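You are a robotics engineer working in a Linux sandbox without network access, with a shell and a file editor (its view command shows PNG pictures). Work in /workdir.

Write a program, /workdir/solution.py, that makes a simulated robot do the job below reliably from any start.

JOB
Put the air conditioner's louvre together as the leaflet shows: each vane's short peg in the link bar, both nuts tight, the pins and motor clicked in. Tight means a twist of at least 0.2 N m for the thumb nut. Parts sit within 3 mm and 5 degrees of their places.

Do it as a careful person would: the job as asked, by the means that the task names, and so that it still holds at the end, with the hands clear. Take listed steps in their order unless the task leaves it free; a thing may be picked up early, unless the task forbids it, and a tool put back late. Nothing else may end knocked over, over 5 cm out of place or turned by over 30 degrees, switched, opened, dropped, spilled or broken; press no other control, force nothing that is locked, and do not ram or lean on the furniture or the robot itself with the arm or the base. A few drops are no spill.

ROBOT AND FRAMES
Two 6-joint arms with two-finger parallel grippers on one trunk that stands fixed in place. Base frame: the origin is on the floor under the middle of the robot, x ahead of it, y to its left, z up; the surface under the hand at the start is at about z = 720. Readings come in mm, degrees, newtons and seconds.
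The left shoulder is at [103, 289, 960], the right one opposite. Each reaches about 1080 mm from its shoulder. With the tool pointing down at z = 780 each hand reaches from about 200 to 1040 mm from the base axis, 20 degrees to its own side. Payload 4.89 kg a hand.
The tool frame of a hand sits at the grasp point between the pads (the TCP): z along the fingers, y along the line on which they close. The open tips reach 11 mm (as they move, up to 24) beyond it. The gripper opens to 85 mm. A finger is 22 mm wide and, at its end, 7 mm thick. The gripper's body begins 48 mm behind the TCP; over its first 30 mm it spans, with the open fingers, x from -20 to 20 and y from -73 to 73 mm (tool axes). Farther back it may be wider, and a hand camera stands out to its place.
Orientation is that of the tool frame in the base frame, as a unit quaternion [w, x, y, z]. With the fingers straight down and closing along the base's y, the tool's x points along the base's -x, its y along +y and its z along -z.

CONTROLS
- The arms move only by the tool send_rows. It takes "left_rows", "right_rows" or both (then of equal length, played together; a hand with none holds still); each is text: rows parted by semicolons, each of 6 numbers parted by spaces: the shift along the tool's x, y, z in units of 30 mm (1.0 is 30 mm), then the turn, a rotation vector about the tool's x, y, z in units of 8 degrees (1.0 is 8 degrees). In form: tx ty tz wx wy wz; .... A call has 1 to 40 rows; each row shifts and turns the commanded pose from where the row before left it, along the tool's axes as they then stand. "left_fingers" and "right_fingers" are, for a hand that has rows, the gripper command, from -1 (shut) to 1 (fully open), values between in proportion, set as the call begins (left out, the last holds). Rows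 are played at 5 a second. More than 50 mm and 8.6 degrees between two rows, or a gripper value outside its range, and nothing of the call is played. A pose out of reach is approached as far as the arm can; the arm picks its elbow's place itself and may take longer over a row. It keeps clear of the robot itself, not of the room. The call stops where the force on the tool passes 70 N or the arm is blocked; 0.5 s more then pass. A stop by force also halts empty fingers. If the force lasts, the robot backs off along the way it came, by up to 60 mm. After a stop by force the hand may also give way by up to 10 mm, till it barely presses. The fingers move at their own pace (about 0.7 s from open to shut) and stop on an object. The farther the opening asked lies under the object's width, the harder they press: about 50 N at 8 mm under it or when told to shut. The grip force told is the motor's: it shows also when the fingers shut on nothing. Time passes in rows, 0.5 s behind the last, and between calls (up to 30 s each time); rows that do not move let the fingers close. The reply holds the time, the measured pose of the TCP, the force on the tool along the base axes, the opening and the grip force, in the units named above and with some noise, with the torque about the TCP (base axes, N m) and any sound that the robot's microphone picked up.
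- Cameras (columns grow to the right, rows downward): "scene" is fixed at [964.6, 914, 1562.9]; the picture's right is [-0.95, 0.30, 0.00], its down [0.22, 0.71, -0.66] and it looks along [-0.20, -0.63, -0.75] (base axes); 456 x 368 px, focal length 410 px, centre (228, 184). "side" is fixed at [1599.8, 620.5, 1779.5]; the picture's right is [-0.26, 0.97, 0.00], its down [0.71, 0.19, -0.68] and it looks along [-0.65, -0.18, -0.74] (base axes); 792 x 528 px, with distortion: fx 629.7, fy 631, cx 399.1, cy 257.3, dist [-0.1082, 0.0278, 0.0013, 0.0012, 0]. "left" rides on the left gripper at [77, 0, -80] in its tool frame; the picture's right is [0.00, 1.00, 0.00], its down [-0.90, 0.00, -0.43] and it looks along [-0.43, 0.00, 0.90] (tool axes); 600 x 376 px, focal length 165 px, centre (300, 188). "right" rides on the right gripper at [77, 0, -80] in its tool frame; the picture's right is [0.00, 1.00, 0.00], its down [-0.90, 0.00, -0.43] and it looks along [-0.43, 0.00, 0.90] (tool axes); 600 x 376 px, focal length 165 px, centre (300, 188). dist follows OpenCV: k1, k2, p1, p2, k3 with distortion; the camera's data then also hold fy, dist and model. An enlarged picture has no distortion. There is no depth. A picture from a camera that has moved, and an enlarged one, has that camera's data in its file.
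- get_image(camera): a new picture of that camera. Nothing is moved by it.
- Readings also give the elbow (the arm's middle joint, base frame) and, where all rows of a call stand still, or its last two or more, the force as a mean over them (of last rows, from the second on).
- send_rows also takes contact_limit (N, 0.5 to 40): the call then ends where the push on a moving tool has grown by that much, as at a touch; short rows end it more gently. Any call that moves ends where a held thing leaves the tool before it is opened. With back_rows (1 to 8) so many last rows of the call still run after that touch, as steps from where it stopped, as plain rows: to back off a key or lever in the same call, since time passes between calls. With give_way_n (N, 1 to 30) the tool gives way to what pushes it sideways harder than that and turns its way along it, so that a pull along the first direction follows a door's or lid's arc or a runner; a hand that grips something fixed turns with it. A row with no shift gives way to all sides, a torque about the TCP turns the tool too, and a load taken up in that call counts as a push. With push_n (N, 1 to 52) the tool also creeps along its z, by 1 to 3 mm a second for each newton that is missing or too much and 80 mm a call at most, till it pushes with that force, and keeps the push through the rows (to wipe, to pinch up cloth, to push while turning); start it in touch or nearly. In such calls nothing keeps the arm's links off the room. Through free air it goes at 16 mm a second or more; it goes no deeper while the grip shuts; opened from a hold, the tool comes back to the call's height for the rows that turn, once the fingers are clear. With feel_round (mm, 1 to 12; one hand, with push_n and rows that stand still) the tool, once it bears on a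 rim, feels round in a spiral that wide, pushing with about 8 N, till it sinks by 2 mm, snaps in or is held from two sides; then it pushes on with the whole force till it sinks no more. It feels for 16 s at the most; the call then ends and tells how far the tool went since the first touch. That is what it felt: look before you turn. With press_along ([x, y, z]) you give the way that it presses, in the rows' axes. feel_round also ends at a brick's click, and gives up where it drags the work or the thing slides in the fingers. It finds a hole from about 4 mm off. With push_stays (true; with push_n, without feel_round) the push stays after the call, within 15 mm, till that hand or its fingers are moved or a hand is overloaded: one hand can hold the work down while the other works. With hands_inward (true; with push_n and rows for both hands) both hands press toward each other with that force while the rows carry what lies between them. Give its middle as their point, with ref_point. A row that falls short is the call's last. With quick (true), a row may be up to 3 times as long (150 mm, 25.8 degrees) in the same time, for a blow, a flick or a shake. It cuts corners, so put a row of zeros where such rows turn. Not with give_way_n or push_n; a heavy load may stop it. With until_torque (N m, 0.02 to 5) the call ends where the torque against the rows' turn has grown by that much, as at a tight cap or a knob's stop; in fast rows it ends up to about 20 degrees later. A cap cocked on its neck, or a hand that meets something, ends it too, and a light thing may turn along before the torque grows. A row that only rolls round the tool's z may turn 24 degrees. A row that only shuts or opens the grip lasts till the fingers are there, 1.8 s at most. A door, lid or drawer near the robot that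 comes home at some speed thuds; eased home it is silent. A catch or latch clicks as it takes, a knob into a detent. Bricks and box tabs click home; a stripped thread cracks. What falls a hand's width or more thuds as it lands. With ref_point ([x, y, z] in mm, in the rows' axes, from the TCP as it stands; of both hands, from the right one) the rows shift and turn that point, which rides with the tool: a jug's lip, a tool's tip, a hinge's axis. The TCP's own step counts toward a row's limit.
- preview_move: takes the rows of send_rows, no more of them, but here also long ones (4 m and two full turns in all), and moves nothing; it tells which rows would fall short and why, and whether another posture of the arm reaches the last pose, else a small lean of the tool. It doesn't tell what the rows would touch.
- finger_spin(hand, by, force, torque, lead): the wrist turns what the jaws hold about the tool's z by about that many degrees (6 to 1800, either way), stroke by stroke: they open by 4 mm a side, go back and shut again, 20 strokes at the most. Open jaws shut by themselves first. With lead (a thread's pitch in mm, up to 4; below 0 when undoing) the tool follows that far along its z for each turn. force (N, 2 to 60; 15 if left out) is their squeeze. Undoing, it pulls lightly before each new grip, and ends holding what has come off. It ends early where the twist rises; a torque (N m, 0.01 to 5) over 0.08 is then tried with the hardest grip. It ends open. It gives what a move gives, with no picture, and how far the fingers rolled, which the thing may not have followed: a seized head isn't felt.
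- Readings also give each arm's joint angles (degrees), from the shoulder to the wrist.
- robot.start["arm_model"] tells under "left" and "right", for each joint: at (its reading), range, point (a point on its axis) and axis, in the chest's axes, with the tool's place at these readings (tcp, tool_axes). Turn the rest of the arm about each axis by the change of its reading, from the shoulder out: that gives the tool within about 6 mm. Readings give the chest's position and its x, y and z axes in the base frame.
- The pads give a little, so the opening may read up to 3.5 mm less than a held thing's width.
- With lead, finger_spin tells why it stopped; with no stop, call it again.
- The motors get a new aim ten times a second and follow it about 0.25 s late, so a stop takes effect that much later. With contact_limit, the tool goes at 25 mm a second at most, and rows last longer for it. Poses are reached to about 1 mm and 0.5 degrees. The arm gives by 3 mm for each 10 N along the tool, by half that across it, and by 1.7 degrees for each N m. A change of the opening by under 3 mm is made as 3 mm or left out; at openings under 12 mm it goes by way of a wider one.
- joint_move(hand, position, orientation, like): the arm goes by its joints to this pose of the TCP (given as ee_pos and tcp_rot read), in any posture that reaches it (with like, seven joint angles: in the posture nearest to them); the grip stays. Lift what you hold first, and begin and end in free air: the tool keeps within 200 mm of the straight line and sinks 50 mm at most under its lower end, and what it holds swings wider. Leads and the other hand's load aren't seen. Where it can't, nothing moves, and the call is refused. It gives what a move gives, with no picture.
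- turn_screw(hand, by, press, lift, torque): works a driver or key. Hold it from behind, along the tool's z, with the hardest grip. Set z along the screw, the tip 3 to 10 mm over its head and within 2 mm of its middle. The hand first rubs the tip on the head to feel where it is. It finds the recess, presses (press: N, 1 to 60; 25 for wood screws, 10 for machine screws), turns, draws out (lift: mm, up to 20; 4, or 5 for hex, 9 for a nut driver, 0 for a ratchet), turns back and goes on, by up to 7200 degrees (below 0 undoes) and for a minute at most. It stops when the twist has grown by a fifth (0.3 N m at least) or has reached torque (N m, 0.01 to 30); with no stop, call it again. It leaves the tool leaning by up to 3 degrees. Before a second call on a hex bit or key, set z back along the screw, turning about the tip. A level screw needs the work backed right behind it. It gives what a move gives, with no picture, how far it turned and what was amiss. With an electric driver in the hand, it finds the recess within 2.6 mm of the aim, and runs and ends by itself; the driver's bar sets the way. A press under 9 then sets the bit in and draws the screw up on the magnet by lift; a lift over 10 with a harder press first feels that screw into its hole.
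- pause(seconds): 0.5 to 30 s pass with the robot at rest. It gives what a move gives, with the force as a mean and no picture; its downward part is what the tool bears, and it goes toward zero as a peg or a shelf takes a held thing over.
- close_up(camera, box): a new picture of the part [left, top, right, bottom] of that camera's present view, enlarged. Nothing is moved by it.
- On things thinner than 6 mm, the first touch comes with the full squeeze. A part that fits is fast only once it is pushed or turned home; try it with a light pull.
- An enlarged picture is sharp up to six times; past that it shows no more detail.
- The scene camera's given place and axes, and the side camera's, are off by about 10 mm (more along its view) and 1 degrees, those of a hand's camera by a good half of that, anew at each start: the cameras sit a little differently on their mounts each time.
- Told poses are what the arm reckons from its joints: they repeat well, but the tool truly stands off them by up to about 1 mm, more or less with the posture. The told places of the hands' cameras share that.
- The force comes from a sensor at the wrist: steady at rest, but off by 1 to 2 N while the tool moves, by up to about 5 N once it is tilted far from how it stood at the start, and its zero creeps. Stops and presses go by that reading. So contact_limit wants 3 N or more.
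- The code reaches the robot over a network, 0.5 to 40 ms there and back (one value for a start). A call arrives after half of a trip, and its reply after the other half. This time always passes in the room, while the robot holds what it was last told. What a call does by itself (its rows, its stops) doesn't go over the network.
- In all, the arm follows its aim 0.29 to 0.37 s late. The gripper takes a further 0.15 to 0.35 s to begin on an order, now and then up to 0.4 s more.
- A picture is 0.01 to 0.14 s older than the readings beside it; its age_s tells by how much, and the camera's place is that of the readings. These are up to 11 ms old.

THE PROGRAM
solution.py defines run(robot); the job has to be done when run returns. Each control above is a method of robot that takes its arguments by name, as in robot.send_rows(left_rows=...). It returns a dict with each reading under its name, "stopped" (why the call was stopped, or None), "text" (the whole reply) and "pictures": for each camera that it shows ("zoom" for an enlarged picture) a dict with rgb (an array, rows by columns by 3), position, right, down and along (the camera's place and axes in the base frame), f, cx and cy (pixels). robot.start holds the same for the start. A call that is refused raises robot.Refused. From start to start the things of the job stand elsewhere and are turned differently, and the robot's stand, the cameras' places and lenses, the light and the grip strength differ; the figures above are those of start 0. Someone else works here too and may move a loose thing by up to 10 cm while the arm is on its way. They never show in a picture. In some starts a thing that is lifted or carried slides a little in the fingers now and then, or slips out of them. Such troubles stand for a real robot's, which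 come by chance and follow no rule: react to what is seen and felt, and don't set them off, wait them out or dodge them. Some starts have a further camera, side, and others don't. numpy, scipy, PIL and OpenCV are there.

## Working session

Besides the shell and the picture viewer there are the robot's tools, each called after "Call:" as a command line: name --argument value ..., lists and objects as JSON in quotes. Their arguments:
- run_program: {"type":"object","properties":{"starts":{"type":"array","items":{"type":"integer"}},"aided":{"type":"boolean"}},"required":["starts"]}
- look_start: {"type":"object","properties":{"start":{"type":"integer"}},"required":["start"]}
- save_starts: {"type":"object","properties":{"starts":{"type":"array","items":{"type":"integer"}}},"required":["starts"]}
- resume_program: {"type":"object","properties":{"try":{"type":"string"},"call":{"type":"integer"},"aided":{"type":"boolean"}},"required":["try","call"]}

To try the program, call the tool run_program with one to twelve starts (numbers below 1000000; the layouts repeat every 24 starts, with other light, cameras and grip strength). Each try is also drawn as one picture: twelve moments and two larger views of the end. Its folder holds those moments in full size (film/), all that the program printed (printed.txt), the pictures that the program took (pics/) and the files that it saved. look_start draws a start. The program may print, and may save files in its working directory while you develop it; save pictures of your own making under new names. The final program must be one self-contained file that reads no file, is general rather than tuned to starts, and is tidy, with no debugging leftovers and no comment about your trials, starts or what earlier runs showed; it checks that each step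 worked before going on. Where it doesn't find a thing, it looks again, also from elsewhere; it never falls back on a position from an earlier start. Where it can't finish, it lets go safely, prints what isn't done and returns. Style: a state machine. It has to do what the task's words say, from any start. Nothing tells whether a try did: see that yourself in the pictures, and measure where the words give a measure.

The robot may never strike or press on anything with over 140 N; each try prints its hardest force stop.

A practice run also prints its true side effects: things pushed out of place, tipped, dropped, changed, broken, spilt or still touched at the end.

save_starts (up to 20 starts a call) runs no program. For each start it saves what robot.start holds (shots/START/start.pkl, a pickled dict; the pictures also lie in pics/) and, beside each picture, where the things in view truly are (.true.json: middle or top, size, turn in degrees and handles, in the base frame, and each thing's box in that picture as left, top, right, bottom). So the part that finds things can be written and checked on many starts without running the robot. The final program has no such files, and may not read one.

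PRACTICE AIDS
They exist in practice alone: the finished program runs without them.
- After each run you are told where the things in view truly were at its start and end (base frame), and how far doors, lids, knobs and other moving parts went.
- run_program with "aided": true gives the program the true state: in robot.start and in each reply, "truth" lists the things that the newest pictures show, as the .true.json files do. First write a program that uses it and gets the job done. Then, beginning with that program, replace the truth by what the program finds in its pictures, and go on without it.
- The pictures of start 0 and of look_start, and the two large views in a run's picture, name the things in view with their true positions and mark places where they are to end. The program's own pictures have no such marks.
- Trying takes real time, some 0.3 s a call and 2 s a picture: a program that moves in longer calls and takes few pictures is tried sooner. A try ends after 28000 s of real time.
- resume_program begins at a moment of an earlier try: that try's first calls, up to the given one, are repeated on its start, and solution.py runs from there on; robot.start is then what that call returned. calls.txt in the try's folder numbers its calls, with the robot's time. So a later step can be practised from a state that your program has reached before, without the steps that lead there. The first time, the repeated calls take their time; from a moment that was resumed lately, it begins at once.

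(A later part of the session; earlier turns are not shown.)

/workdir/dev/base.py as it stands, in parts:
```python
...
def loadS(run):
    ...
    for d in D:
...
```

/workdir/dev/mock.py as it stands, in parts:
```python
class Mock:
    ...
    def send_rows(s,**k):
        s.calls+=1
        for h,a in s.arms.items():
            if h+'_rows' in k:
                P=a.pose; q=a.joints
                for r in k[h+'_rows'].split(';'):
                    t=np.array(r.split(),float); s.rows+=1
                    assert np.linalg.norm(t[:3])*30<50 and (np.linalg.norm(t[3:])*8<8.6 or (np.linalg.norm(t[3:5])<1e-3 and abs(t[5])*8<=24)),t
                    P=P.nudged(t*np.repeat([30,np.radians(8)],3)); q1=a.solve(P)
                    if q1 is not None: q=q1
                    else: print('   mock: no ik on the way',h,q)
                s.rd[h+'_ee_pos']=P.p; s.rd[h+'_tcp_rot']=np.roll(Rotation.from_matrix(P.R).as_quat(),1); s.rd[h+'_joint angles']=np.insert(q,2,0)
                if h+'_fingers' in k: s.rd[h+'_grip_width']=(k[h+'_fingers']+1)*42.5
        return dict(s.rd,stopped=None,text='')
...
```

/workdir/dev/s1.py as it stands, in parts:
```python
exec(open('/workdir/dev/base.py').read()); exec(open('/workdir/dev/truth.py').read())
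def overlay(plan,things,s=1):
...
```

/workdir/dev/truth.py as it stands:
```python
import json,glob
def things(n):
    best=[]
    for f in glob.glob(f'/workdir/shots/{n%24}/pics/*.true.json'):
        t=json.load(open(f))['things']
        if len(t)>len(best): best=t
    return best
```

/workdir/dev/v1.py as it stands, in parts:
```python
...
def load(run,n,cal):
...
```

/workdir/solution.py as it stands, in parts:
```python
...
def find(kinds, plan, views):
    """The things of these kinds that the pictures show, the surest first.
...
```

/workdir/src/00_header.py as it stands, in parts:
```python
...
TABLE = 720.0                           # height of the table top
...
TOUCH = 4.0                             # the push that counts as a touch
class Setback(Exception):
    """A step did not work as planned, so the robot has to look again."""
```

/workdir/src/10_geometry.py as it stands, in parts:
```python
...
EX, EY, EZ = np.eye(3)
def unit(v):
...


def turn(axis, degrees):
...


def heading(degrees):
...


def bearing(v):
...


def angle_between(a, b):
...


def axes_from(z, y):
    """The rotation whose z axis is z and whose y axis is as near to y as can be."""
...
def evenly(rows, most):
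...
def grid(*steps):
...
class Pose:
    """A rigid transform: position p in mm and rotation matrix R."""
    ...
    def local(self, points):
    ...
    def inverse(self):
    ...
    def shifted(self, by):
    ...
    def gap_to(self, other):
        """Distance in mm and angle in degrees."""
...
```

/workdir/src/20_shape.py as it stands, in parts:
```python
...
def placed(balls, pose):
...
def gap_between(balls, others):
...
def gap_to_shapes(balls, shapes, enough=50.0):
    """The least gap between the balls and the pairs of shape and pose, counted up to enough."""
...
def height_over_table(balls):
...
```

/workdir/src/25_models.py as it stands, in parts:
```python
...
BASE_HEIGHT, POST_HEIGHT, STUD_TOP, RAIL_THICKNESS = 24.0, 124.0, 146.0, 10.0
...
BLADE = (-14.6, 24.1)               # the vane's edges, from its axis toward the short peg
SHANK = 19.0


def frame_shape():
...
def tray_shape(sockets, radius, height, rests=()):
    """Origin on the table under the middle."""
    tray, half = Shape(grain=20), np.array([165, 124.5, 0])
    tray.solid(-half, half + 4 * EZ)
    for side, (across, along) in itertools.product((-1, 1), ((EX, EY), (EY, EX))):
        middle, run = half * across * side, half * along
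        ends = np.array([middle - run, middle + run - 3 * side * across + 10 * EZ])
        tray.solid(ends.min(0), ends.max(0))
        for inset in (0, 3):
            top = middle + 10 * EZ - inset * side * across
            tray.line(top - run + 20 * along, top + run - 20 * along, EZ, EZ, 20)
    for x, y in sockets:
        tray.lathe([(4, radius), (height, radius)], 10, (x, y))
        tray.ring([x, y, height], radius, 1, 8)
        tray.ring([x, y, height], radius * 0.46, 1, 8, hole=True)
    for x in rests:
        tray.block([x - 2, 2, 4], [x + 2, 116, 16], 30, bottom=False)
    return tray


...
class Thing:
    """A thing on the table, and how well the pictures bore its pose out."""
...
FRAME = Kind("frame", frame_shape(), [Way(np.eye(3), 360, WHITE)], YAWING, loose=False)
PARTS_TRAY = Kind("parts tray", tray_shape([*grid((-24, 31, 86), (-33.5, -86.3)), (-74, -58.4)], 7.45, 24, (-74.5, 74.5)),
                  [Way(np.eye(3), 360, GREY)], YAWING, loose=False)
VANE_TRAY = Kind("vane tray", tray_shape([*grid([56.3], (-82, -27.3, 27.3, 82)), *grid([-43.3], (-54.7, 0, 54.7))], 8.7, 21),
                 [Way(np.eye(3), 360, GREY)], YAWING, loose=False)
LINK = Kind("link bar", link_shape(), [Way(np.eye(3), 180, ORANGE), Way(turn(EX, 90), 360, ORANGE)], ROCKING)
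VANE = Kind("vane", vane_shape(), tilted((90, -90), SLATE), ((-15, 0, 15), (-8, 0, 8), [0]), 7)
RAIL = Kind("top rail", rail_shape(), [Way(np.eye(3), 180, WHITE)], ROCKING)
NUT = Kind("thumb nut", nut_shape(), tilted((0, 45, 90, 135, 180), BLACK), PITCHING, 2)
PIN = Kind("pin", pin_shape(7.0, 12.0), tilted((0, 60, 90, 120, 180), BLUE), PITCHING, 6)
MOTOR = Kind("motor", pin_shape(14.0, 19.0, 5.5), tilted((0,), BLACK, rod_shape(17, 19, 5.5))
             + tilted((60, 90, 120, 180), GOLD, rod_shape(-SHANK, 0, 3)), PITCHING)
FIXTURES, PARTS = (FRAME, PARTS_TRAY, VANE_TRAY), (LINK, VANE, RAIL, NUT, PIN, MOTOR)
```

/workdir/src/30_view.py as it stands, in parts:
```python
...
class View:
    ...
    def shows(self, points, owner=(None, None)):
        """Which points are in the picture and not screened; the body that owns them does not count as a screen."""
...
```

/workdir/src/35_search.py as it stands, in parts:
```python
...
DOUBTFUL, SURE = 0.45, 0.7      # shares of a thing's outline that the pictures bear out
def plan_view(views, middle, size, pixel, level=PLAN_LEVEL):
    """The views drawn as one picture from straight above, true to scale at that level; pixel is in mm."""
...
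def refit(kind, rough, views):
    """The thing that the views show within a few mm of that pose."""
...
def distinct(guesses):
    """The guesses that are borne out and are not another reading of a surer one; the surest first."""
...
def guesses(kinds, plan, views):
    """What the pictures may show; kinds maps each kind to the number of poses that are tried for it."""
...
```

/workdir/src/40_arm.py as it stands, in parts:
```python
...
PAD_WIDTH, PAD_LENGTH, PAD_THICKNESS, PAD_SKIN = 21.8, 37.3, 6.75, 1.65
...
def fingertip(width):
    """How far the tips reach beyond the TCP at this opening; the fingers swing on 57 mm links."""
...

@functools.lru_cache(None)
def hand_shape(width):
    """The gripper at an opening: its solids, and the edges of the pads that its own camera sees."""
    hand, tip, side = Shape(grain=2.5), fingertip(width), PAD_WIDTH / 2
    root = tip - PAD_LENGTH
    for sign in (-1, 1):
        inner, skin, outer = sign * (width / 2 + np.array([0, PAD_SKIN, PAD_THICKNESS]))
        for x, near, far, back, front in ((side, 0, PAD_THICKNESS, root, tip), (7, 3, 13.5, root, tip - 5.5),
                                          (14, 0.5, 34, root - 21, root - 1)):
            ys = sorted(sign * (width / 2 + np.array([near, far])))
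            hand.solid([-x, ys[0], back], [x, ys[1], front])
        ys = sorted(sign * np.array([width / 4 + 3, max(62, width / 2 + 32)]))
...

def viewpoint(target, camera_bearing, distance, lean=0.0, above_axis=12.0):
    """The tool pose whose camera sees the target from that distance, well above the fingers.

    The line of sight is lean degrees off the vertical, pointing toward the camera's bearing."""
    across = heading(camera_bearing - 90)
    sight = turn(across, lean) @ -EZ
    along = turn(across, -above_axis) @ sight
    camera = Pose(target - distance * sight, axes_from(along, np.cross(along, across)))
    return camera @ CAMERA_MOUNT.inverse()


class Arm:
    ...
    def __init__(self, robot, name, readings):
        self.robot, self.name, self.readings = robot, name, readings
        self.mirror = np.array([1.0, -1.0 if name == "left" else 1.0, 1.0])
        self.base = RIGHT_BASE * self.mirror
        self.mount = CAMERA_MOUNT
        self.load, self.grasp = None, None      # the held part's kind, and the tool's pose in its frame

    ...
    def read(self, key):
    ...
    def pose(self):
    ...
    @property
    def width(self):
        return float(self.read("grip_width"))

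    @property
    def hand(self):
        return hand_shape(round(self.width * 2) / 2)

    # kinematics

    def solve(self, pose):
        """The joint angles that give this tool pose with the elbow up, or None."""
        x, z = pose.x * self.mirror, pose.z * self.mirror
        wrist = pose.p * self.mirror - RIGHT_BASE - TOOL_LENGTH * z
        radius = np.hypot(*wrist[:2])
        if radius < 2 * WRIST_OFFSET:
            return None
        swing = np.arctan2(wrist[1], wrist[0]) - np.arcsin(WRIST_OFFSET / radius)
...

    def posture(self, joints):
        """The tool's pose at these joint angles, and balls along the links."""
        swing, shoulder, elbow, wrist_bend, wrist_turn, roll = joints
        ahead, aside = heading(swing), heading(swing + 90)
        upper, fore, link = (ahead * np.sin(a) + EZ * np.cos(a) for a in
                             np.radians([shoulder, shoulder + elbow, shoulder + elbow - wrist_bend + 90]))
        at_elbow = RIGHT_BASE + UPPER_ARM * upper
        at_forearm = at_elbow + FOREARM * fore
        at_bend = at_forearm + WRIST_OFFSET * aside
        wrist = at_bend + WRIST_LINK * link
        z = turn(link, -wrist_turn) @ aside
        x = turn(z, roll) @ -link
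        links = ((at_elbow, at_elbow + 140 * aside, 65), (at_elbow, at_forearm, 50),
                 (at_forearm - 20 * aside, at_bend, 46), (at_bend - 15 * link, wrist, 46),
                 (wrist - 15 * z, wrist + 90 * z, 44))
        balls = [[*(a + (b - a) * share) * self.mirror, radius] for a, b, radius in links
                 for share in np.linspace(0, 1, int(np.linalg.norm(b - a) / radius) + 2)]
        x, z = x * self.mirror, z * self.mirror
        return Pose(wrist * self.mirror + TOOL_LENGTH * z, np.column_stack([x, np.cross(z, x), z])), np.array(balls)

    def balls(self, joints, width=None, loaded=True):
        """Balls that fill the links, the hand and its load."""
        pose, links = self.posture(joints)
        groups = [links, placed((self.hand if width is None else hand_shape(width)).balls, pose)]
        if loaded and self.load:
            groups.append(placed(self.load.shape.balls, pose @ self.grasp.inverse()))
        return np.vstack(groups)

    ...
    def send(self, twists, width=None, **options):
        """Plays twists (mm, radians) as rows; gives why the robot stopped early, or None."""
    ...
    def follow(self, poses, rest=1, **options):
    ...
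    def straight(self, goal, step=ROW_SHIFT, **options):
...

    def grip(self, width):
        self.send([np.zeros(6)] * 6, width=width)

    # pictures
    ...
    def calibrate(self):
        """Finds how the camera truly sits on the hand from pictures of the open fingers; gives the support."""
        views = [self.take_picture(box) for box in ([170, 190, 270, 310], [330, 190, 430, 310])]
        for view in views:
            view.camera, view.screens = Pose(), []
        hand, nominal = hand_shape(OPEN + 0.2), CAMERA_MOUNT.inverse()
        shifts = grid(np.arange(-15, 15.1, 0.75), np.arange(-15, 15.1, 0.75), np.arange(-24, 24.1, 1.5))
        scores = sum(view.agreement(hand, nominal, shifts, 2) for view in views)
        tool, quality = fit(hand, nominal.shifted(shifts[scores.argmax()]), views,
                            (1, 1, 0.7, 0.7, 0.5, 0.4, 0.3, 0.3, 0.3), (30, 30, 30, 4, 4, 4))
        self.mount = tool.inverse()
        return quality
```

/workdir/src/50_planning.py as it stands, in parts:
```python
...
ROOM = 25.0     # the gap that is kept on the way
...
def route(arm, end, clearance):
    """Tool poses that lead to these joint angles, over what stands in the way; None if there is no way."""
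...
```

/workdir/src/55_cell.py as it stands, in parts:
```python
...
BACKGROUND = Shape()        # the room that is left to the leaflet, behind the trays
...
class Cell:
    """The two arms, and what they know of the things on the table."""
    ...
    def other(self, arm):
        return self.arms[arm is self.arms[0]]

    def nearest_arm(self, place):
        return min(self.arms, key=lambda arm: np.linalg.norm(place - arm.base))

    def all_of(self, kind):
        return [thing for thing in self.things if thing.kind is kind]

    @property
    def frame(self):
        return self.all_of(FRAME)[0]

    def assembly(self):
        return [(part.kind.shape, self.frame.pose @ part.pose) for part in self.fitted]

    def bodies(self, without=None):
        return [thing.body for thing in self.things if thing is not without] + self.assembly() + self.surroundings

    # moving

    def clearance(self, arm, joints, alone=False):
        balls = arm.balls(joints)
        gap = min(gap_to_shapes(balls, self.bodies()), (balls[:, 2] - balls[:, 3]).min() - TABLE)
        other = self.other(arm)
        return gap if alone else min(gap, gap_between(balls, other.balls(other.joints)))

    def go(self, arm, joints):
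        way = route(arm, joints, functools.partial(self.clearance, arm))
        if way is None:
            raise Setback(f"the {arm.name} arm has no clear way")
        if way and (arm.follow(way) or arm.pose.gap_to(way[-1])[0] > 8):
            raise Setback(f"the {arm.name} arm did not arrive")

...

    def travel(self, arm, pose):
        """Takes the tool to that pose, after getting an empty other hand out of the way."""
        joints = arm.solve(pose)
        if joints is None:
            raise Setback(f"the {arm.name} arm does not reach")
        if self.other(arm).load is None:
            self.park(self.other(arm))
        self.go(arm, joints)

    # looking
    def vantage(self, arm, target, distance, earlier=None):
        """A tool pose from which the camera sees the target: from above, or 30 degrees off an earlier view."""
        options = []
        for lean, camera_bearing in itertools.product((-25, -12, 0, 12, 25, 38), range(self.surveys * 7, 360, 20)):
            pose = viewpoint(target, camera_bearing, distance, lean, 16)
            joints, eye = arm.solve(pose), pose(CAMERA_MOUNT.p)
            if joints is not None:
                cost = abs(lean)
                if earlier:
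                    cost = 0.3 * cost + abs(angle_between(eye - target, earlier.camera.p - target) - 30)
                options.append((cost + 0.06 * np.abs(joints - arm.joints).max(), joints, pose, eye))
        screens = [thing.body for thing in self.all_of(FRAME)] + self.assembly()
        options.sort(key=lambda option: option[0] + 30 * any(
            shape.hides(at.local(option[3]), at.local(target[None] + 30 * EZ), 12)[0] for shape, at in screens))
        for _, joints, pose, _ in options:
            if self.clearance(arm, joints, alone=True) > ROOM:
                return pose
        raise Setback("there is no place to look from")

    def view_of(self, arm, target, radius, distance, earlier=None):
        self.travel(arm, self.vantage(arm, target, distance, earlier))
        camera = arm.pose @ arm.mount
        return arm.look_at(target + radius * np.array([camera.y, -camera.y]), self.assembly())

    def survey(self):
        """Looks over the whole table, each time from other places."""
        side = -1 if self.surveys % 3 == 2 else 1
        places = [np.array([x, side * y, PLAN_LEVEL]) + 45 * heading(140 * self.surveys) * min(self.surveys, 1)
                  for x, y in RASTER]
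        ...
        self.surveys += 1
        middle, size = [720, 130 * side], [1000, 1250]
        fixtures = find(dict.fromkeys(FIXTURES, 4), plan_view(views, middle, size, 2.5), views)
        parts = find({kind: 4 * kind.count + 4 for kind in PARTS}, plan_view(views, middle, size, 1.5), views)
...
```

```bash
cd /workdir && python3 - <<'E'
p='src/40_arm.py'; s=open(p).read()
s=s.replace('''def viewpoint(''','''@functools.lru_cache(None)
def hand_balls(width, margin=0.0):
    """Balls that fill the gripper, and points round its pads when these are that much wider and longer."""
    side, tip = PAD_WIDTH / 2 + margin, fingertip(width) + margin
    ys = np.outer([-1, 1], [width / 2, width / 2 + PAD_THICKNESS]).ravel()
    points = np.vstack([grid([-side, side], ys, np.arange(tip, tip - PAD_LENGTH, -2.5), [0]),
                        grid(np.linspace(-side, side, 10), ys, [tip], [0])])
    return np.vstack([hand_shape(width).balls, points])


def viewpoint(''')
open(p,'w').write(s)
E
cat > src/45_grasps.py <<'E'


# ---------------------------------------------------------------- ways to hold a part

class Grip:
    """A stretch of a part that the pads can close on.

    It runs from low to high along the z axis of the pose at, and is gripped across that pose's y axis,
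    or from any side if it is round. The cost tells how much less sure it is than the part's best grip."""

    def __init__(self, low, high, width, is_round=True, cost=0.0, at=Pose()):
        self.low, self.high, self.width, self.is_round, self.cost, self.at = low, high, width, is_round, cost, at


ON_BLADE = Pose([0, sum(BLADE) / 2, 0])
BLADE_WIDTH = BLADE[1] - BLADE[0]
LENGTHWISE = turn(EY, 90)

# The first grip of each part is the one by which it is fitted.
GRIPS = {
    VANE: [Grip(86, 111, BLADE_WIDTH, False, 4, ON_BLADE), Grip(111, 122, 14.9), Grip(-13.7, 0, 6.8, cost=4),
           Grip(12, 37, BLADE_WIDTH, False, 2, ON_BLADE), Grip(44, 69, BLADE_WIDTH, False, 3, ON_BLADE)],
    PIN: [Grip(0, 12, 14.0), Grip(-16.5, 0, 5.8)],
    MOTOR: [Grip(0, 19, 28.0), Grip(-16.5, 0, 5.8, cost=2)],
    NUT: [Grip(8, 20, 27.4), Grip(0, 8, 15.8)],
    LINK: [Grip(4, 17.5, 41.6, False, 0, Pose(R=turn(EZ, 90))),
           *(Grip(x - 12, x + 12, 12.0, False, 8, Pose([0, 0, -3], LENGTHWISE)) for x in (-50, 50))],
    RAIL: [Grip(x - 12, x + 12, 34.0, False, abs(x) / 5, Pose([0, 0, 6], LENGTHWISE)) for x in (0, -40, 40)],
}
MARGINS = (6.5, 3.5)        # how far from the part each open finger passes: with room, and in a tight place
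BACK_OFF = 50.0             # the straight way to and from a grasp
STEEPEST_LEAN = 55.0


class Grasp:
    """The tool's pose in the frame of a part, with the opening at which it holds it."""

    def __init__(self, pose, width, cost=0.0):
        self.pose, self.width, self.cost = pose, width, cost

    def flipped(self):
        return Grasp(self.pose @ Pose(R=turn(EZ, 180)), self.width, self.cost)

    def fits(self, kind):
        """Whether the pads touch the part only where they are meant to."""
        return gap_to_shapes(hand_balls(self.width + 1.2, 1.5), [(kind.shape, self.pose.inverse())], 1) > 0.1


@functools.lru_cache(None)
def pad_places(grip, slant):
    """Where the pads can lie on the grip when the tool is slant degrees off its axis: poses and costs, best first."""
    axes = turn(EY, slant) @ np.diag([-1.0, 1, -1])
    middle, length = (grip.low + grip.high) / 2 * EZ, grip.high - grip.low
    line = np.outer(np.linspace(-0.5, 0.5, 21) * length, axes[2])
    offsets = grid(np.arange(-14, 14.1, 2), [0], np.arange(-6, 16, 1.5))        # of the middle of the tips
    on_pad = line - offsets[:, None]
    inside = np.minimum(PAD_WIDTH / 2 - np.abs(on_pad[..., 0]), -on_pad[..., 2])
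    shares = np.clip((inside - 1) / 3, 0, 1).mean(1)
    costs = grip.cost + 14 * (1 - shares) + 0.1 * np.abs(offsets[:, 0]) + 0.05 * offsets[:, 2]
    return [(Pose(middle + axes @ (offsets[i] - fingertip(grip.width) * EZ), axes), costs[i])
            for i in np.argsort(costs) if shares[i] > 0.4]


def grasps_on(grip, slant, side):
    """The grasps with that slant, from that side of the grip's axis (degrees round it)."""
    at = grip.at @ Pose(R=turn(EZ, side))
    return (Grasp(at @ pose, grip.width, cost) for pose, cost in pad_places(grip, slant))


@functools.lru_cache(None)
def standard_grasps(kind):
    """A choice of grasps for a part in free air, best first."""
    grasps = []
    for grip, slant in itertools.product(GRIPS[kind], (0, 45, 90, 135, 180)):
        for side in range(0, 360 if slant % 180 else 180, 30 if grip.is_round else 180):
            grasp = next((grasp for grasp in grasps_on(grip, slant, side) if grasp.fits(kind)), None)
            grasps += [grasp, grasp.flipped()] if grasp else []
    return sorted(grasps, key=lambda grasp: grasp.cost)


def is_for_fitting(kind, grasp):
    """Whether the tool holds the part from straight above, by its first grip."""
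    grip = GRIPS[kind][0]
    tips = grip.at.local(grasp.pose(fingertip(grasp.width) * EZ))
    return (angle_between(grasp.pose.z, -EZ) < 12 and abs(grasp.width - grip.width) < 4
            and grip.low - 20 < tips[2] < grip.high)


def pick_grasps(thing):
    """The grasps that come from above and keep the pads off the table, best first."""
    grasps = []
    for grip in GRIPS[thing.kind]:
        up = (thing.pose @ grip.at).R[2]
        sides = (0, 180)
        if grip.is_round:
            sides = bearing(up) + (np.arange(0, 360, 20) if abs(up[2]) > 0.85 else np.array([0, -12, 12, -25, 25]))
        for slant, side in itertools.product(range(0, 181, 15), sides):
            axes = thing.pose.R @ grip.at.R @ turn(EZ, side) @ turn(EY, slant)
            lean, roll = angle_between(axes[:, 2], EZ), abs(angle_between(axes[:, 1], EZ) - 90)
            if lean < STEEPEST_LEAN and (slant % 180 or (side - sides[0]) % 360 < 180):
                corners = grid([-PAD_WIDTH / 2, PAD_WIDTH / 2], np.array([-1, 1]) * (grip.width / 2 + 10),
                               [fingertip(grip.width)])
                for grasp in grasps_on(grip, slant, side):
                    if (thing.pose @ grasp.pose)(corners)[:, 2].min() > TABLE + 0.5:
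                        grasp.cost += 0.1 * lean + 0.2 * roll
                        grasps.append(grasp)
    return sorted(grasps, key=lambda grasp: grasp.cost)


def hands_gap(giving, taking):
    """The least gap between two hands while one takes a part from the other."""
    gaps = []
    for moving, still in ((taking, giving), (giving, taking)):
        body = [(hand_shape(round(still.width)), still.pose)]
        width = round(moving.width)
        for opening, back in ((width, 0), *((width + 2 * MARGINS[0], back) for back in (0, 20, BACK_OFF))):
            gaps.append(gap_to_shapes(placed(hand_balls(opening), moving.pose.shifted(-back * moving.pose.z)), body, 10))
            if gaps[-1] < 0:
                return gaps[-1]
    return min(gaps)
E
cat > /tmp/t.py <<'E'
exec(open('/workdir/dev/base.py').read())
for k in GRIPS:
    t=time.time(); G=standard_grasps(k); F=[g for g in G if is_for_fitting(k,g)]
    print(k.name,len(G),len(F),'%.1f s'%(time.time()-t),[ (np.round(g.pose(fingertip(g.width)*EZ),1),round(g.cost,1)) for g in F[:1]])
    seen=set()
    for g in G:
        key=(g.width,round(angle_between(g.pose.z,-EZ)),round(g.pose(fingertip(g.width)*EZ)[2]/20))
        if key not in seen: seen.add(key); print('   ',key[:2],np.round(g.pose(fingertip(g.width)*EZ),1),round(g.cost,1),'best gap to a final %.1f'%max(hands_gap(g,f) for f in F))
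E
python3 /tmp/t.py
```

```text
vane 160 2 2.2 s [(array([ 0. ,  4.8, 83.5]), np.float64(5.1))]
    (14.9, 90) [ -0.   -4.5 116.5] 0.2 best gap to a final -5.8
    (14.9, 45) [ -0.   -6.4 110.1] 0.4 best gap to a final -40.7
    (14.9, 135) [  0.    6.4 122.9] 0.4 best gap to a final -3.4
    (14.9, 0) [  0.   0. 106.] 0.5 best gap to a final -61.4
    (38.7, 180) [-0.   4.8 39.5] 3.1 best gap to a final 10.0
    (38.7, 45) [-8.5  4.8 16. ] 4.0 best gap to a final -17.2
    (38.7, 135) [-8.5  4.8 33. ] 4.0 best gap to a final 10.0
    (38.7, 45) [-8.5  4.8 48. ] 5.0 best gap to a final -24.0
    (38.7, 135) [-8.5  4.8 65. ] 5.0 best gap to a final 10.0
    (38.7, 0) [ 0.   4.8 83.5] 5.1 best gap to a final -84.0
    (38.7, 45) [-8.5  4.8 90. ] 6.0 best gap to a final -47.3
    (38.7, 135) [ -8.5   4.8 107. ] 6.0 best gap to a final -10.5
    (14.9, 0) [  0.    0.  113.5] 6.5 best gap to a final -53.9
    (38.7, 90) [-4.5  4.8 24.5] 7.3 best gap to a final 10.0
    (38.7, 90) [-4.5  4.8 56.5] 8.3 best gap to a final 10.0
    (38.7, 0) [ 0.   4.8 52. ] 9.2 best gap to a final -54.0
    (6.8, 180) [-0.   0.  -2.4] 9.3 best gap to a final 10.0
    (38.7, 90) [-4.5  4.8 98.5] 9.3 best gap to a final -6.8
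    (6.8, 90) [ -4.5   0.  -12.8] 9.5 best gap to a final 10.0
    (6.8, 135) [ -7.8   0.  -10.4] 11.4 best gap to a final 10.0
    (38.7, 180) [-6.   4.8 56.5] 11.9 best gap to a final 10.0
pin 156 12 0.5 s [(array([ 0. ,  0. , -4.5]), np.float64(0.5))]
    (14.0, 90) [-4.5  0.   6. ] 0.2 best gap to a final -3.9
    (14.0, 45) [-6.4  0.  -0.4] 0.4 best gap to a final -42.9
    (14.0, 135) [-6.4  0.  12.4] 0.4 best gap to a final -3.9
    (14.0, 0) [ 0.   0.  -4.5] 0.5 best gap to a final -84.0
    (14.0, 180) [-0.   0.  16.5] 0.5 best gap to a final -3.9
    (5.8, 180) [-0.   0.  -2.2] 4.5 best gap to a final -2.3
    (5.8, 90) [ -4.5   0.  -14.3] 5.9 best gap to a final -1.2
    (5.8, 135) [ -6.4   0.  -10.4] 7.2 best gap to a final 2.7
motor 156 12 0.5 s [(array([ 0.,  0., -4.]), np.float64(0.7))]
    (28.0, 45) [-7.4  0.   2.1] 0.6 best gap to a final -45.5
    (28.0, 135) [-7.4  0.  16.9] 0.6 best gap to a final 3.1
    (28.0, 0) [ 0.  0. -4.] 0.7 best gap to a final -84.0
    (28.0, 180) [-0.  0. 23.] 0.7 best gap to a final 4.4
    (28.0, 90) [-4.5  0.   9.5] 2.4 best gap to a final 3.1
    (5.8, 180) [-0.   0.  -2.2] 6.5 best gap to a final 3.1
    (5.8, 90) [ -4.5   0.  -14.3] 7.9 best gap to a final -0.6
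    (5.8, 135) [ -6.4   0.  -10.4] 9.2 best gap to a final 8.0
thumb nut 96 12 0.6 s [(array([0. , 0. , 3.5]), np.float64(0.5))]
    (27.4, 90) [-4.5  0.  14. ] 0.2 best gap to a final 2.6
    (27.4, 45) [-6.4  0.   7.6] 0.4 best gap to a final -43.3
    (27.4, 135) [-6.4  0.  20.4] 0.4 best gap to a final 2.6
    (27.4, 0) [0.  0.  3.5] 0.5 best gap to a final -84.0
    (27.4, 180) [-0.   0.  24.5] 0.5 best gap to a final 3.7
link bar 34 2 0.2 s [(array([0. , 0. , 1.8]), np.float64(1.2))]
    (41.6, 0) [0.  0.  1.8] 1.2 best gap to a final -84.0
    (41.6, 90) [-0.  -4.5 12.7] 1.2 best gap to a final -6.8
    (41.6, 45) [-0.  -8.5 10.8] 4.5 best gap to a final -49.3
    (12.0, 135) [-41.5   0.    5.5] 9.6 best gap to a final 4.1
    (12.0, 45) [-41.5  -0.  -11.5] 9.6 best gap to a final -9.1
    (12.0, 90) [-39.5   0.   -3. ] 11.1 best gap to a final 3.7
    (12.0, 180) [-50.    0.    1.5] 12.9 best gap to a final 5.5
    (12.0, 0) [-50.   -0.   -7.5] 12.9 best gap to a final -34.0
top rail 28 2 0.2 s [(array([ 0. , -0. ,  1.5]), np.float64(4.9))]
    (34.0, 135) [ 8.5  0.  14.5] 1.6 best gap to a final -6.8
    (34.0, 45) [ 8.5 -0.  -2.5] 1.6 best gap to a final -39.5
    (34.0, 180) [-0.   0.  10.5] 4.9 best gap to a final -6.8
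    (34.0, 0) [ 0.  -0.   1.5] 4.9 best gap to a final -84.0
```

```bash
cd /workdir && python3 - <<'E'
p='src/45_grasps.py'; s=open(p).read()
s=s.replace("Grip(86, 111, BLADE_WIDTH","Grip(84, 111, BLADE_WIDTH")
s=s.replace("offsets = grid(np.arange(-14, 14.1, 2), [0], np.arange(-6, 16, 1.5))        # of the middle of the tips",
"deepest = length / 2 - 1.5 if slant % 180 == 0 else 14\n    offsets = grid(np.arange(-13.5, 14, 1.5), [0], np.arange(deepest, -6, -1.5))        # of the middle of the tips")
s=s.replace("+ 0.05 * offsets[:, 2]","+ 0.15 * np.abs(offsets[:, 2] - 9)")
s=s.replace("if shares[i] > 0.4]","if shares[i] > 0.35]")
s=s.replace("and grip.low - 20 < tips[2] < grip.high)","and np.linalg.norm(tips - (grip.low + grip.high) / 2 * EZ) < 20)")
s+='''

def relays(kind, grasp, passes, suits):
    """The runs of grasps that lead by so many passes from this one to one that suits, the easier ones first."""
    if passes == 0:
        yield from [[]] if suits(grasp) else []
        return
    tight = []
    for taking in standard_grasps(kind):
        if passes > 1 or suits(taking):
            gap = hands_gap(grasp, taking)
            runs = ([taking, *rest] for rest in itertools.islice(relays(kind, taking, passes - 1, suits), 2))
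            if gap > 4:
                yield from runs
            elif gap > 1.5:
                tight.append(runs)
    yield from itertools.chain(*tight)
'''
s=s.replace('''            runs = ([taking, *rest] for rest in itertools.islice(relays(kind, taking, passes - 1, suits), 2))
            if gap > 4:
                yield from runs
            elif gap > 1.5:
                tight.append(runs)
    yield from itertools.chain(*tight)
''','''            if gap > 1.5 and next(relays(kind, taking, passes - 1, suits), None):
                yield from [taking] if gap > 4 else []
                tight += [taking] if gap <= 4 else []
    yield from tight
''')
a=s.index("def relays")
s=s[:a]+'''def next_grasps(kind, grasp, passes, suits):
    """The grasps by which the other hand can take the part over, so that the grasp after so many passes suits."""
    for least, most in ((4, np.inf), (1.5, 4)):
        for taking in standard_grasps(kind):
            if (passes > 1 or suits(taking)) and least < hands_gap(grasp, taking) <= most:
                if passes == 1 or any(next_grasps(kind, taking, passes - 1, suits)):
                    yield taking
'''
open(p,'w').write(s)
E
python3 /tmp/t.py | grep -A9 -E "^(pin|thumb|motor|link)" | head -50
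```

```text
pin 156 12 0.4 s [(array([0. , 0. , 1.5]), np.float64(5.5))]
    (14.0, 45) [-6.7  0.  -0.7] 0.1 best gap to a final -38.7
    (14.0, 90) [-9.5  0.   6. ] 0.1 best gap to a final -3.9
    (14.0, 135) [-6.7  0.  12.7] 0.1 best gap to a final -3.9
    (5.8, 90) [ -9.5   0.  -12.8] 4.4 best gap to a final 3.3
    (5.8, 180) [-0.  0. -3.] 5.4 best gap to a final 4.5
    (14.0, 0) [0.  0.  1.5] 5.5 best gap to a final -84.0
    (14.0, 180) [-0.   0.  10.5] 5.5 best gap to a final -3.9
    (5.8, 135) [ -6.7   0.  -10. ] 7.3 best gap to a final 6.9
motor 156 12 0.4 s [(array([0. , 0. , 1.5]), np.float64(3.3))]
    (28.0, 45) [-7.8  0.   1.7] 0.3 best gap to a final -41.6
    (28.0, 135) [-7.8  0.  17.3] 0.3 best gap to a final 3.1
    (28.0, 90) [-9.5  0.   9.5] 2.3 best gap to a final 3.1
    (28.0, 0) [0.  0.  1.5] 3.3 best gap to a final -84.0
    (28.0, 180) [-0.   0.  17.5] 3.3 best gap to a final 4.4
    (5.8, 90) [ -9.5   0.  -12.8] 6.4 best gap to a final 3.3
    (5.8, 180) [-0.  0. -3.] 7.4 best gap to a final 5.5
    (5.8, 135) [ -6.7   0.  -10. ] 9.3 best gap to a final 10.0
thumb nut 120 12 0.4 s [(array([0. , 0. , 9.5]), np.float64(5.5))]
    (27.4, 45) [-6.7  0.   7.3] 0.1 best gap to a final -39.1
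    (27.4, 90) [-9.5  0.  14. ] 0.1 best gap to a final 2.6
    (27.4, 135) [-6.7  0.  20.7] 0.1 best gap to a final 2.6
    (27.4, 0) [0.  0.  9.5] 5.5 best gap to a final -84.0
    (27.4, 180) [-0.   0.  18.5] 5.5 best gap to a final 3.7
    (15.8, 90) [-9.5  0.  -5. ] 9.0 best gap to a final 3.6
link bar 38 2 0.1 s [(array([0. , 0. , 5.5]), np.float64(4.8))]
    (41.6, 90) [-0.  -9.5 13.7] 2.0 best gap to a final -9.7
    (41.6, 45) [-0.  -6.7 10.4] 4.6 best gap to a final -45.1
    (41.6, 0) [0.  0.  5.5] 4.8 best gap to a final -84.0
    (41.6, 135) [-0.  -1.4 24.9] 9.0 best gap to a final -8.0
    (12.0, 135) [-42.2   0.    4.8] 9.3 best gap to a final 7.8
    (12.0, 45) [-42.2  -0.  -10.8] 9.3 best gap to a final -10.8
    (12.0, 90) [-39.5   0.   -3. ] 10.8 best gap to a final 5.3
    (12.0, 180) [-50.    0.    6.5] 12.7 best gap to a final 5.0
    (12.0, 0) [-50.   -0.  -12.5] 12.7 best gap to a final -34.0
```

```bash
cd /workdir && python3 - <<'E'
p='src/45_grasps.py'; s=open(p).read()
s=s.replace("length / 2 - 1.5 if","length / 2 - 1.7 if")
open(p,'w').write(s)

p='src/40_arm.py'; s=open(p).read()
s=s.replace('''    def grip(self, width):
        self.send([np.zeros(6)] * 6, width=width)
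''','''    def arrive(self, goal, within=0.3):
        """Goes straight to the goal and takes out what is left of the way."""
        for attempt in range(4):
            if self.straight(goal if attempt == 0 else Pose(goal.p, self.pose.R), rest=2):
                raise Setback(f"the {self.name} hand met something")
            if self.pose.gap_to(goal)[0] < within:
                return
        if self.pose.gap_to(goal)[0] > 1.5:
            raise Setback(f"the {self.name} hand falls short")

    def feel_toward(self, goal, step=4.0, limit=TOUCH):
        """Goes gently toward the goal till the hand touches something; gives the distance that is left."""
        self.straight(goal, step, contact_limit=limit)
        return self.pose.gap_to(goal)[0]

    def grip(self, width):
        self.send([np.zeros(6)] * 6, width=width)
''')
s=s.replace("self.load, self.grasp = None, None      # the held part's kind, and the tool's pose in its frame","self.load, self.grasp = None, None      # the held part's kind, and how it is held")
s=s.replace('''    # kinematics
''','''    @property
    def load_pose(self):
        return self.pose @ self.grasp.pose.inverse()

    # kinematics
''')
s=s.replace("pose @ self.grasp.inverse()))","pose @ self.grasp.pose.inverse()))")
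open(p,'w').write(s)

p='src/55_cell.py'; s=open(p).read()
s=s.replace("gap = min(gap_to_shapes(balls, self.bodies()), (balls[:, 2] - balls[:, 3]).min() - TABLE)","gap = min(gap_to_shapes(balls, self.bodies()), height_over_table(balls))")
s=s.replace('''    def go(self, arm, joints):
        way = route(arm, joints, functools.partial(self.clearance, arm))
        if way is None:
            raise Setback(f"the {arm.name} arm has no clear way")
        if way and (arm.follow(way) or''','''    def go(self, arm, joints, width=None):
        way = route(arm, joints, functools.partial(self.clearance, arm))
        if way is None:
            raise Setback(f"the {arm.name} arm has no clear way")
        if way and (arm.follow(way, width=width) or''')
s=s.replace("def travel(self, arm, pose):","def travel(self, arm, pose, width=None):").replace("        self.go(arm, joints)\n","        self.go(arm, joints, width)\n")
s=s.replace("target + radius * np.array([camera.y, -camera.y]), self.assembly())","target + radius * np.array([camera.y, -camera.y]), self.screens())")
s=s.replace('''        screens = [thing.body for thing in self.all_of(FRAME)] + self.assembly()
''','')
s=s.replace("for shape, at in screens))","for shape, at in self.screens()))")
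s=s.replace('''    def bodies(self''','''    def screens(self):
        return [thing.body for thing in self.all_of(FRAME)] + self.assembly()

    def missing(self, kind):
        """How many things of that kind have to be lying on the table."""
        return kind.count - [*(part.kind for part in self.fitted), *(arm.load for arm in self.arms)].count(kind)

    def bodies(self''')
a=s.index("        fixtures = find(")
s=s[:a]+'''        for view in views:
            view.screens[1:] = self.assembly()
        fixtures = distinct(guesses(dict.fromkeys(FIXTURES, 5), plan_view(views, middle, size, 2.5), views))
        self.things = [thing for kind in FIXTURES for thing in [thing for thing in fixtures if thing.kind is kind][:1]]
        if len(self.things) < len(FIXTURES):
            raise Setback("the frame and its two trays are not all in sight")
        self.surroundings[1:] = [(BACKGROUND, self.far_side())]
        for view in views:
            view.screens[1:] = self.screens()
        kinds = {kind: 4 * self.missing(kind) + 4 for kind in PARTS if self.missing(kind)}
        self.note(distinct(guesses(kinds, plan_view(views, middle, size, 1.5), views)))
        return views

    def far_side(self):
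        """A pose on the line behind the trays, with x pointing away from the robot."""
        first, second = (self.all_of(kind)[0].pose for kind in (PARTS_TRAY, VANE_TRAY))
        away = unit(sum(tray.x * np.sign(tray.x @ (tray.p - self.frame.pose.p / 2)) for tray in (first, second)))
        depth = max((tray.p - self.frame.pose.p) @ away for tray in (first, second)) + TRAY_LENGTH / 2
        return Pose(self.frame.pose.p - BASE_HEIGHT * EZ + depth * away, axes_from(EZ, np.cross(EZ, away)))

    def note(self, parts):
        """Takes the surest of these as the parts on the table, no more of each kind than there are."""
        self.things = [thing for thing in self.things if not thing.kind.loose]
        for kind in PARTS:
            self.things += [part for part in parts if part.kind is kind][:self.missing(kind)]

    def inspect(self, target):
        """Looks closely at a place from two sides; gives the parts there."""
        arm = self.nearest_arm(target)
        views = [self.view_of(arm, target, 100, 270)]
        views.append(self.view_of(arm, target, 100, 270, views[0]))

        def shown(thing):
            places = thing.pose(evenly(thing.kind.shape.balls[:, :3], 30))
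            return min(view.shows(places, thing.body).mean() for view in views)

        for thing in self.things:
            if not thing.kind.loose and shown(thing) > 0.25:
                again = refit(thing.kind, thing.pose, views)
                thing.pose = again.pose if again.support > DOUBTFUL else thing.pose
        parts = [thing for thing in self.things if thing.kind.loose]
        kinds = {kind: min(self.missing(kind), 5) + 3 for kind in PARTS if self.missing(kind)}
        found = guesses(kinds, plan_view(views, target, [280, 280], 0.8), views)
        found += [refit(part.kind, part.pose, views) for part in parts if shown(part) > 0.3]
        whole = [part for part in found if shown(part) > 0.7]
        for part in found:
            part.support *= 1 if part in whole else 0.7
        self.note(distinct(found + [part for part in parts if shown(part) <= 0.7]))
        return [part for part in whole if part in self.things], views
'''
open(p,'w').write(s)
p='src/25_models.py'; s=open(p).read()
s=s.replace("SHANK = 19.0\n","SHANK = 19.0\nTRAY_LENGTH, TRAY_WIDTH = 330.0, 249.0\n").replace("np.array([165, 124.5, 0])","np.array([TRAY_LENGTH, TRAY_WIDTH, 0]) / 2")
open(p,'w').write(s)
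E
cat > src/60_plans.py <<'E'


# ---------------------------------------------------------------- choosing grasps and places

ROUND = (NUT, PIN, MOTOR)
CLEAR_OF_FRAME = {LINK: 30, VANE: 150, RAIL: 35, NUT: 30, PIN: 35, MOTOR: 35}       # heights over a part's place


def seats(cell, arm, kind, grasp, place):
    """The poses in the frame, all alike to the part's place, at which this arm can fit it with this grasp."""
    if not is_for_fitting(kind, grasp):
        return []
    spins = [0] if kind is VANE else np.array([0, 180]) + (90 - bearing(grasp.pose.y)) * (kind in ROUND)
    poses = [place @ Pose(R=turn(EZ, spin)) for spin in spins]
    return [pose for pose in poses if all(
        arm.solve((cell.frame.pose @ pose @ grasp.pose).shifted(height * EZ)) is not None
        for height in (0, CLEAR_OF_FRAME[kind]))]


def passes_needed(cell, arm, kind, grasp, place):
    """How often the part has to change hands till it can be fitted; None if two passes will not do."""
    for passes, fitter in enumerate((arm, cell.other(arm), arm)):
        suits = functools.cache(functools.partial(seats, cell, fitter, kind, place=place))
        if any(next_grasps(kind, grasp, passes, suits)) if passes else suits(grasp):
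            return passes
    return None


class Pick:
    """How a thing is to be picked up."""

    def __init__(self, thing, arm, grasp, opening, cost):
        self.thing, self.arm, self.grasp, self.opening, self.cost = thing, arm, grasp, opening, cost


def is_covered(cell, thing):
    balls = placed(thing.kind.shape.balls, thing.pose)
    others = [other.body for other in cell.things if other.kind.loose and other is not thing]
    return any(gap_to_shapes(balls + [0, 0, rise, 0], others, 1) < -0.5 for rise in (6, 9, 12, 15, 18, 24))


def best_pick(cell, thing, place, limit=np.inf):
    """The surest way to pick the thing up for that place (for any, if there is none), if it costs under the limit."""
    kind, others, best = thing.kind, cell.bodies(without=thing), None
    burden = 25 * is_covered(cell, thing) + 30 * (1 - thing.support)

    @functools.cache
    def passes(arm, axes, stretch):
        return passes_needed(cell, arm, kind, choice, place) if place else 0

    for grasp in pick_grasps(thing):
        if burden + grasp.cost >= limit:
            break
        tool = thing.pose @ grasp.pose
        choices = [(arm, choice) for choice in (grasp, grasp.flipped()) for arm in cell.arms
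                   if arm.reaches(thing.pose @ choice.pose)]
        if not choices or not grasp.fits(kind):
            continue
        for margin in MARGINS:
            opening = round(grasp.width + 2 * margin)
            balls = placed(np.vstack([hand_balls(opening), hand_balls(round(grasp.width))]), tool)
            floor = [(FLOORS[other.kind], other.pose) for other in cell.things if other.kind in FLOORS]
            gap = gap_to_shapes(balls, others, 4)
    return best
E
```

```text
(no output)
```

```bash
cd /workdir && python3 - <<'E'
p='src/45_grasps.py'; s=open(p).read()
a=s.index("def next_grasps")
s=s[:a]+'''def next_grasps(kind, grasp, passes, lasts):
    """The grasps by which the other hand can take the part over, so that so many passes end in one of the lasts."""
    for least, most in ((4, np.inf), (1.5, 4)):
        for taking in standard_grasps(kind) if passes > 1 and lasts else lasts:
            if least < hands_gap(grasp, taking) <= most:
                if passes == 1 or any(next_grasps(kind, taking, passes - 1, lasts)):
                    yield taking
'''
open(p,'w').write(s)
p='src/40_arm.py'; s=open(p).read()
s=s.replace('''    def posture(self''','''    def reaches(self, pose, back):
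        """Whether the tool gets to that pose, and to where it is when shifted by back."""
        joints = [self.solve(pose), self.solve(pose.shifted(back))]
        return all(angles is not None for angles in joints) and np.abs(joints[0] - joints[1]).max() < 60

    def posture(self''')
open(p,'w').write(s)
E
cat > src/60_plans.py <<'E'


# ---------------------------------------------------------------- choosing grasps and places

ROUND = (NUT, PIN, MOTOR)
CLEAR_OF_FRAME = {LINK: 40, VANE: 160, RAIL: 45, NUT: 35, PIN: 45, MOTOR: 45}       # heights over a part's place


def seats(cell, arm, kind, grasp, place):
    """The poses in the frame, all alike to the part's place, at which this arm can fit it with this grasp."""
    if not is_for_fitting(kind, grasp):
        return []
    spins = [0] if kind is VANE else np.array([0, 180]) + (90 - bearing(grasp.pose.y)) * (kind in ROUND)
    poses = [place @ Pose(R=turn(EZ, spin)) for spin in spins]
    return [pose for pose in poses if arm.reaches(cell.frame.pose @ pose @ grasp.pose, CLEAR_OF_FRAME[kind] * EZ)]


def fitting_grasps(cell, arm, kind, place):
    return [grasp for grasp in standard_grasps(kind) if seats(cell, arm, kind, grasp, place)]


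def passes_needed(cell, arm, kind, grasp, place):
    """How often the part has to change hands till it can be fitted; infinite if two passes will not do."""
    if seats(cell, arm, kind, grasp, place):
        return 0
    for passes, fitter in ((1, cell.other(arm)), (2, arm)):
        if any(next_grasps(kind, grasp, passes, fitting_grasps(cell, fitter, kind, place))):
            return passes
    return np.inf


class Pick:
    """How a thing is to be picked up."""

    def __init__(self, thing, arm, grasp, opening, cost):
        self.thing, self.arm, self.grasp, self.opening, self.cost = thing, arm, grasp, opening, cost


def is_covered(cell, thing):
    balls = placed(thing.kind.shape.balls, thing.pose)
    others = [other.body for other in cell.things if other.kind.loose and other is not thing]
    return any(gap_to_shapes(balls + [0, 0, rise, 0], others, 1) < -0.5 for rise in (6, 9, 12, 15, 18, 24))


def room_for_fingers(tool, width, bodies):
    """The opening with which the fingers get best between the bodies, and what that lack of room costs."""
    options = [(np.inf, 0)]
    for margin in MARGINS:
        opening = round(width + 2 * margin)
        balls = placed(np.vstack([hand_balls(opening), hand_balls(round(width))]), tool)
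        below = min(gap_to_shapes(balls, bodies, 2), height_over_table(balls))
        if below > 0.5:
            beside = gap_to_shapes(balls + [0, 0, 2.5, 0], bodies, 3)
            options.append((4 * (3 - beside) + 2 * (2 - below) + MARGINS[0] - margin, opening))
    return min(options)


def best_pick(cell, thing, place, limit=np.inf):
    """The surest way to pick the thing up for that place (if there is one), or None if none costs under the limit."""
    kind, bodies, best, passes = thing.kind, cell.bodies(without=thing), None, {}
    burden = 25 * is_covered(cell, thing) + 30 * (1 - thing.support)
    for grasp in pick_grasps(thing):
        if burden + grasp.cost >= limit:
            break
        for choice, arm in itertools.product((grasp, grasp.flipped()), cell.arms):
            tool = thing.pose @ choice.pose
            alike = arm, choice.pose.R.round(2).tobytes(), grasp.grip
            cost = burden + grasp.cost + 0.02 * np.linalg.norm(tool.p - arm.base)
            if (cost + 5 * passes.get(alike, 0) >= limit or not arm.reaches(tool, -BACK_OFF * tool.z)
                    or not grasp.fits(kind)):
                continue
            lack, opening = room_for_fingers(tool, grasp.width, bodies)
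            if cost + lack < limit and gap_to_shapes(arm.posture(arm.solve(tool))[1], bodies, 20) > 15:
                if alike not in passes:
                    passes[alike] = passes_needed(cell, arm, kind, choice, place) if place else 0
                cost += lack + 5 * passes[alike]
                if cost < limit:
                    best, limit = Pick(thing, arm, choice, opening, cost), cost
    return best


def best_pick_of(cell, things, place):
    best = None
    for thing in things:
        best = best_pick(cell, thing, place, best.cost if best else 150) or best
    return best


def station(cell, giver, taking):
    """The pose, low over a tray, at which the giver can hand its load to the other hand; None if there is none."""
    grasps = {giver: giver.grasp, cell.other(giver): taking}
    left, right = (grasps[arm].pose for arm in cell.arms)
    axes = axes_from(left.z - right.z, left.z + right.z + 0.2 * left.x)
    middle, bodies = (left.p + right.p) / 2, cell.bodies()
    tray = cell.all_of(PARTS_TRAY)[0].pose.p
    inward = unit(np.array([600, 0, TABLE]) - tray)
    options = grid((0, 70, 140, 240, -70), (0, -70, 70), (90, 120, 150, 190, 240), (0, -20, 20, -40, 40),
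                   (0, -20, 20), range(-180, 180, 30))
    for along, aside, height, swing, slope, roll in options[np.argsort(np.abs(options) @ [.15, .3, .3, .25, .3, .1])]:
        rotation = axes_from(turn(heading(swing), slope) @ heading(swing - 90), -EZ) @ turn(EZ, roll) @ axes.T
        pose = Pose(tray + along * inward + aside * np.cross(EZ, inward) + height * EZ - rotation @ middle, rotation)
        groups = []
        for arm, grasp in grasps.items():
            tool = pose @ grasp.pose
            if not arm.reaches(tool, -BACK_OFF * tool.z):
                break
            balls = arm.balls(arm.solve(tool))
            if height_over_table(balls) < 55 or gap_to_shapes(balls, bodies, 30) < ROOM:
                break
            groups.append((balls, arm.posture(arm.solve(tool))[1]))
        else:
            if min(gap_between(groups[0][0], groups[1][1]), gap_between(groups[0][1], groups[1][0])) > 30:
                return pose
    return None


def next_pass(cell, giver, place):
    """The grasp by which the other hand takes the load on its way to that place, and the load's pose meanwhile."""
    for passes, fitter in ((1, cell.other(giver)), (2, giver)):
        lasts = fitting_grasps(cell, fitter, giver.load, place)
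        for taking in itertools.islice(next_grasps(giver.load, giver.grasp, passes, lasts), 4):
            pose = station(cell, giver, taking)
            if pose:
                return taking, pose
    raise Setback(f"the {giver.load.name} cannot be passed on as it is held")
E
python3 - <<'E'
p='/workdir/src/45_grasps.py'; s=open(p).read()
s=s.replace('''    """The tool's pose in the frame of a part, with the opening at which it holds it."""

    def __init__(self, pose, width, cost=0.0):
        self.pose, self.width, self.cost = pose, width, cost

    def flipped(self):
        return Grasp(self.pose @ Pose(R=turn(EZ, 180)), self.width, self.cost)
''','''    """The tool's pose in the frame of a part that it holds by one of its grips."""

    def __init__(self, grip, pose, cost=0.0):
        self.grip, self.width, self.pose, self.cost = grip, grip.width, pose, cost

    tips = property(lambda self: self.pose(fingertip(self.width) * EZ))

    def flipped(self):
        return Grasp(self.grip, self.pose @ Pose(R=turn(EZ, 180)), self.cost)
''')
s=s.replace("Grasp(at @ pose, grip.width, cost)","Grasp(grip, at @ pose, cost)")
a=s.index("    grip = GRIPS[kind][0]\n"); b=s.index("def pick_grasps")
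s=s[:a]+"    return grasp.grip is GRIPS[kind][0] and angle_between(grasp.pose.z, -EZ) < 12\n\n\n"+s[b:]
open(p,'w').write(s)
E
cat > dev/world.py <<'E'
# a Cell built from the truth files, for planning tests
exec(open('/workdir/dev/base.py').read()); exec(open('/workdir/dev/truth.py').read()); exec(open('/workdir/dev/mock.py').read())
def from_run(run,n):
    D=loadS(run); V=[d['v'] for d in D if d['tag']=='s']; c=Cell(Mock(n)); it=iter(V)
    c.view_of=lambda *a,**k: next(it,V[-1])
    c.survey(); del c.view_of; return c
def dump(c): return [(t.kind.name,t.pose.p,t.pose.R,t.support) for t in c.things]
def undump(L,n):
    c=Cell(Mock(n)); K={k.name:k for k in FIXTURES+PARTS}; c.things=[Thing(K[a],Pose(p,R),s) for a,p,R,s in L]; c.surroundings[1:]=[(BACKGROUND,c.far_side())]; return c
def put(arm,tool,w=None):
    r=arm.readings; r[arm.name+'_ee_pos']=tool.p; r[arm.name+'_tcp_rot']=np.roll(Rotation.from_matrix(tool.R).as_quat(),1); r[arm.name+'_joint angles']=np.insert(arm.solve(tool),2,0)
    if w: r[arm.name+'_grip_width']=w
def desc(k,g): return 'grip%d slant %d tips %s'%(GRIPS[k].index(g.grip),angle_between(g.pose.z,-EZ),np.round(g.tips,1))
E
cat > /tmp/t.py <<'E'
exec(open('/workdir/dev/world.py').read())
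import os
if not os.path.exists('/tmp/w36.pkl'): pickle.dump(dump(from_run('/workdir/runs/012_start36',36)),open('/tmp/w36.pkl','wb'))
c=undump(pickle.load(open('/tmp/w36.pkl','rb')),36)
PL={LINK:Pose([0,18,-1]),VANE:Pose([-102,0,0]),RAIL:Pose([0,0,124]),NUT:Pose([137,0,134]),PIN:Pose([34,0,134]),MOTOR:Pose([0,0,134])}
print(c.frame.pose.p,c.far_side().p,c.far_side().x)
for t in c.things[3:]:
    t0=time.time(); p=best_pick(c,t,PL[t.kind],150)
    print(t.kind.name,np.round(t.middle),'%.1fs'%(time.time()-t0),end=' ')
    if not p: print('NONE'); continue
    print(p.arm.name,desc(t.kind,p.grasp),'open',p.opening,'cost %.0f'%p.cost,'lean %.0f'%angle_between((t.pose@p.grasp.pose).z,-EZ))
    a=p.arm; a.load,a.grasp=t.kind,p.grasp
    while not seats(c,a,t.kind,a.grasp,PL[t.kind]):
        t0=time.time(); g,pose=next_pass(c,a,PL[t.kind]); b=c.other(a)
        print('      ->',b.name,desc(t.kind,g),'gap %.1f'%hands_gap(a.grasp,g),np.round(pose(g.tips)),np.round((pose@a.grasp.pose).z,1),np.round((pose@g.pose).z,1),'%.1fs'%(time.time()-t0))
        b.load,b.grasp,a.load=t.kind,g,None; a=b
    a.load=None
E
python3 /tmp/t.py
```

```text
Traceback (most recent call last):
  File "/tmp/t.py", line 3, in <module>
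    if not os.path.exists('/tmp/w36.pkl'): pickle.dump(dump(from_run('/workdir/runs/012_start36',36)),open('/tmp/w36.pkl','wb'))
                                                            ~~~~~~~~^^^^^^^^^^^^^^^^^^^^^^^^^^^^^^^^
  File "<string>", line 4, in from_run
  File "<string>", line 76, in loadS
KeyError: 'hand'
```

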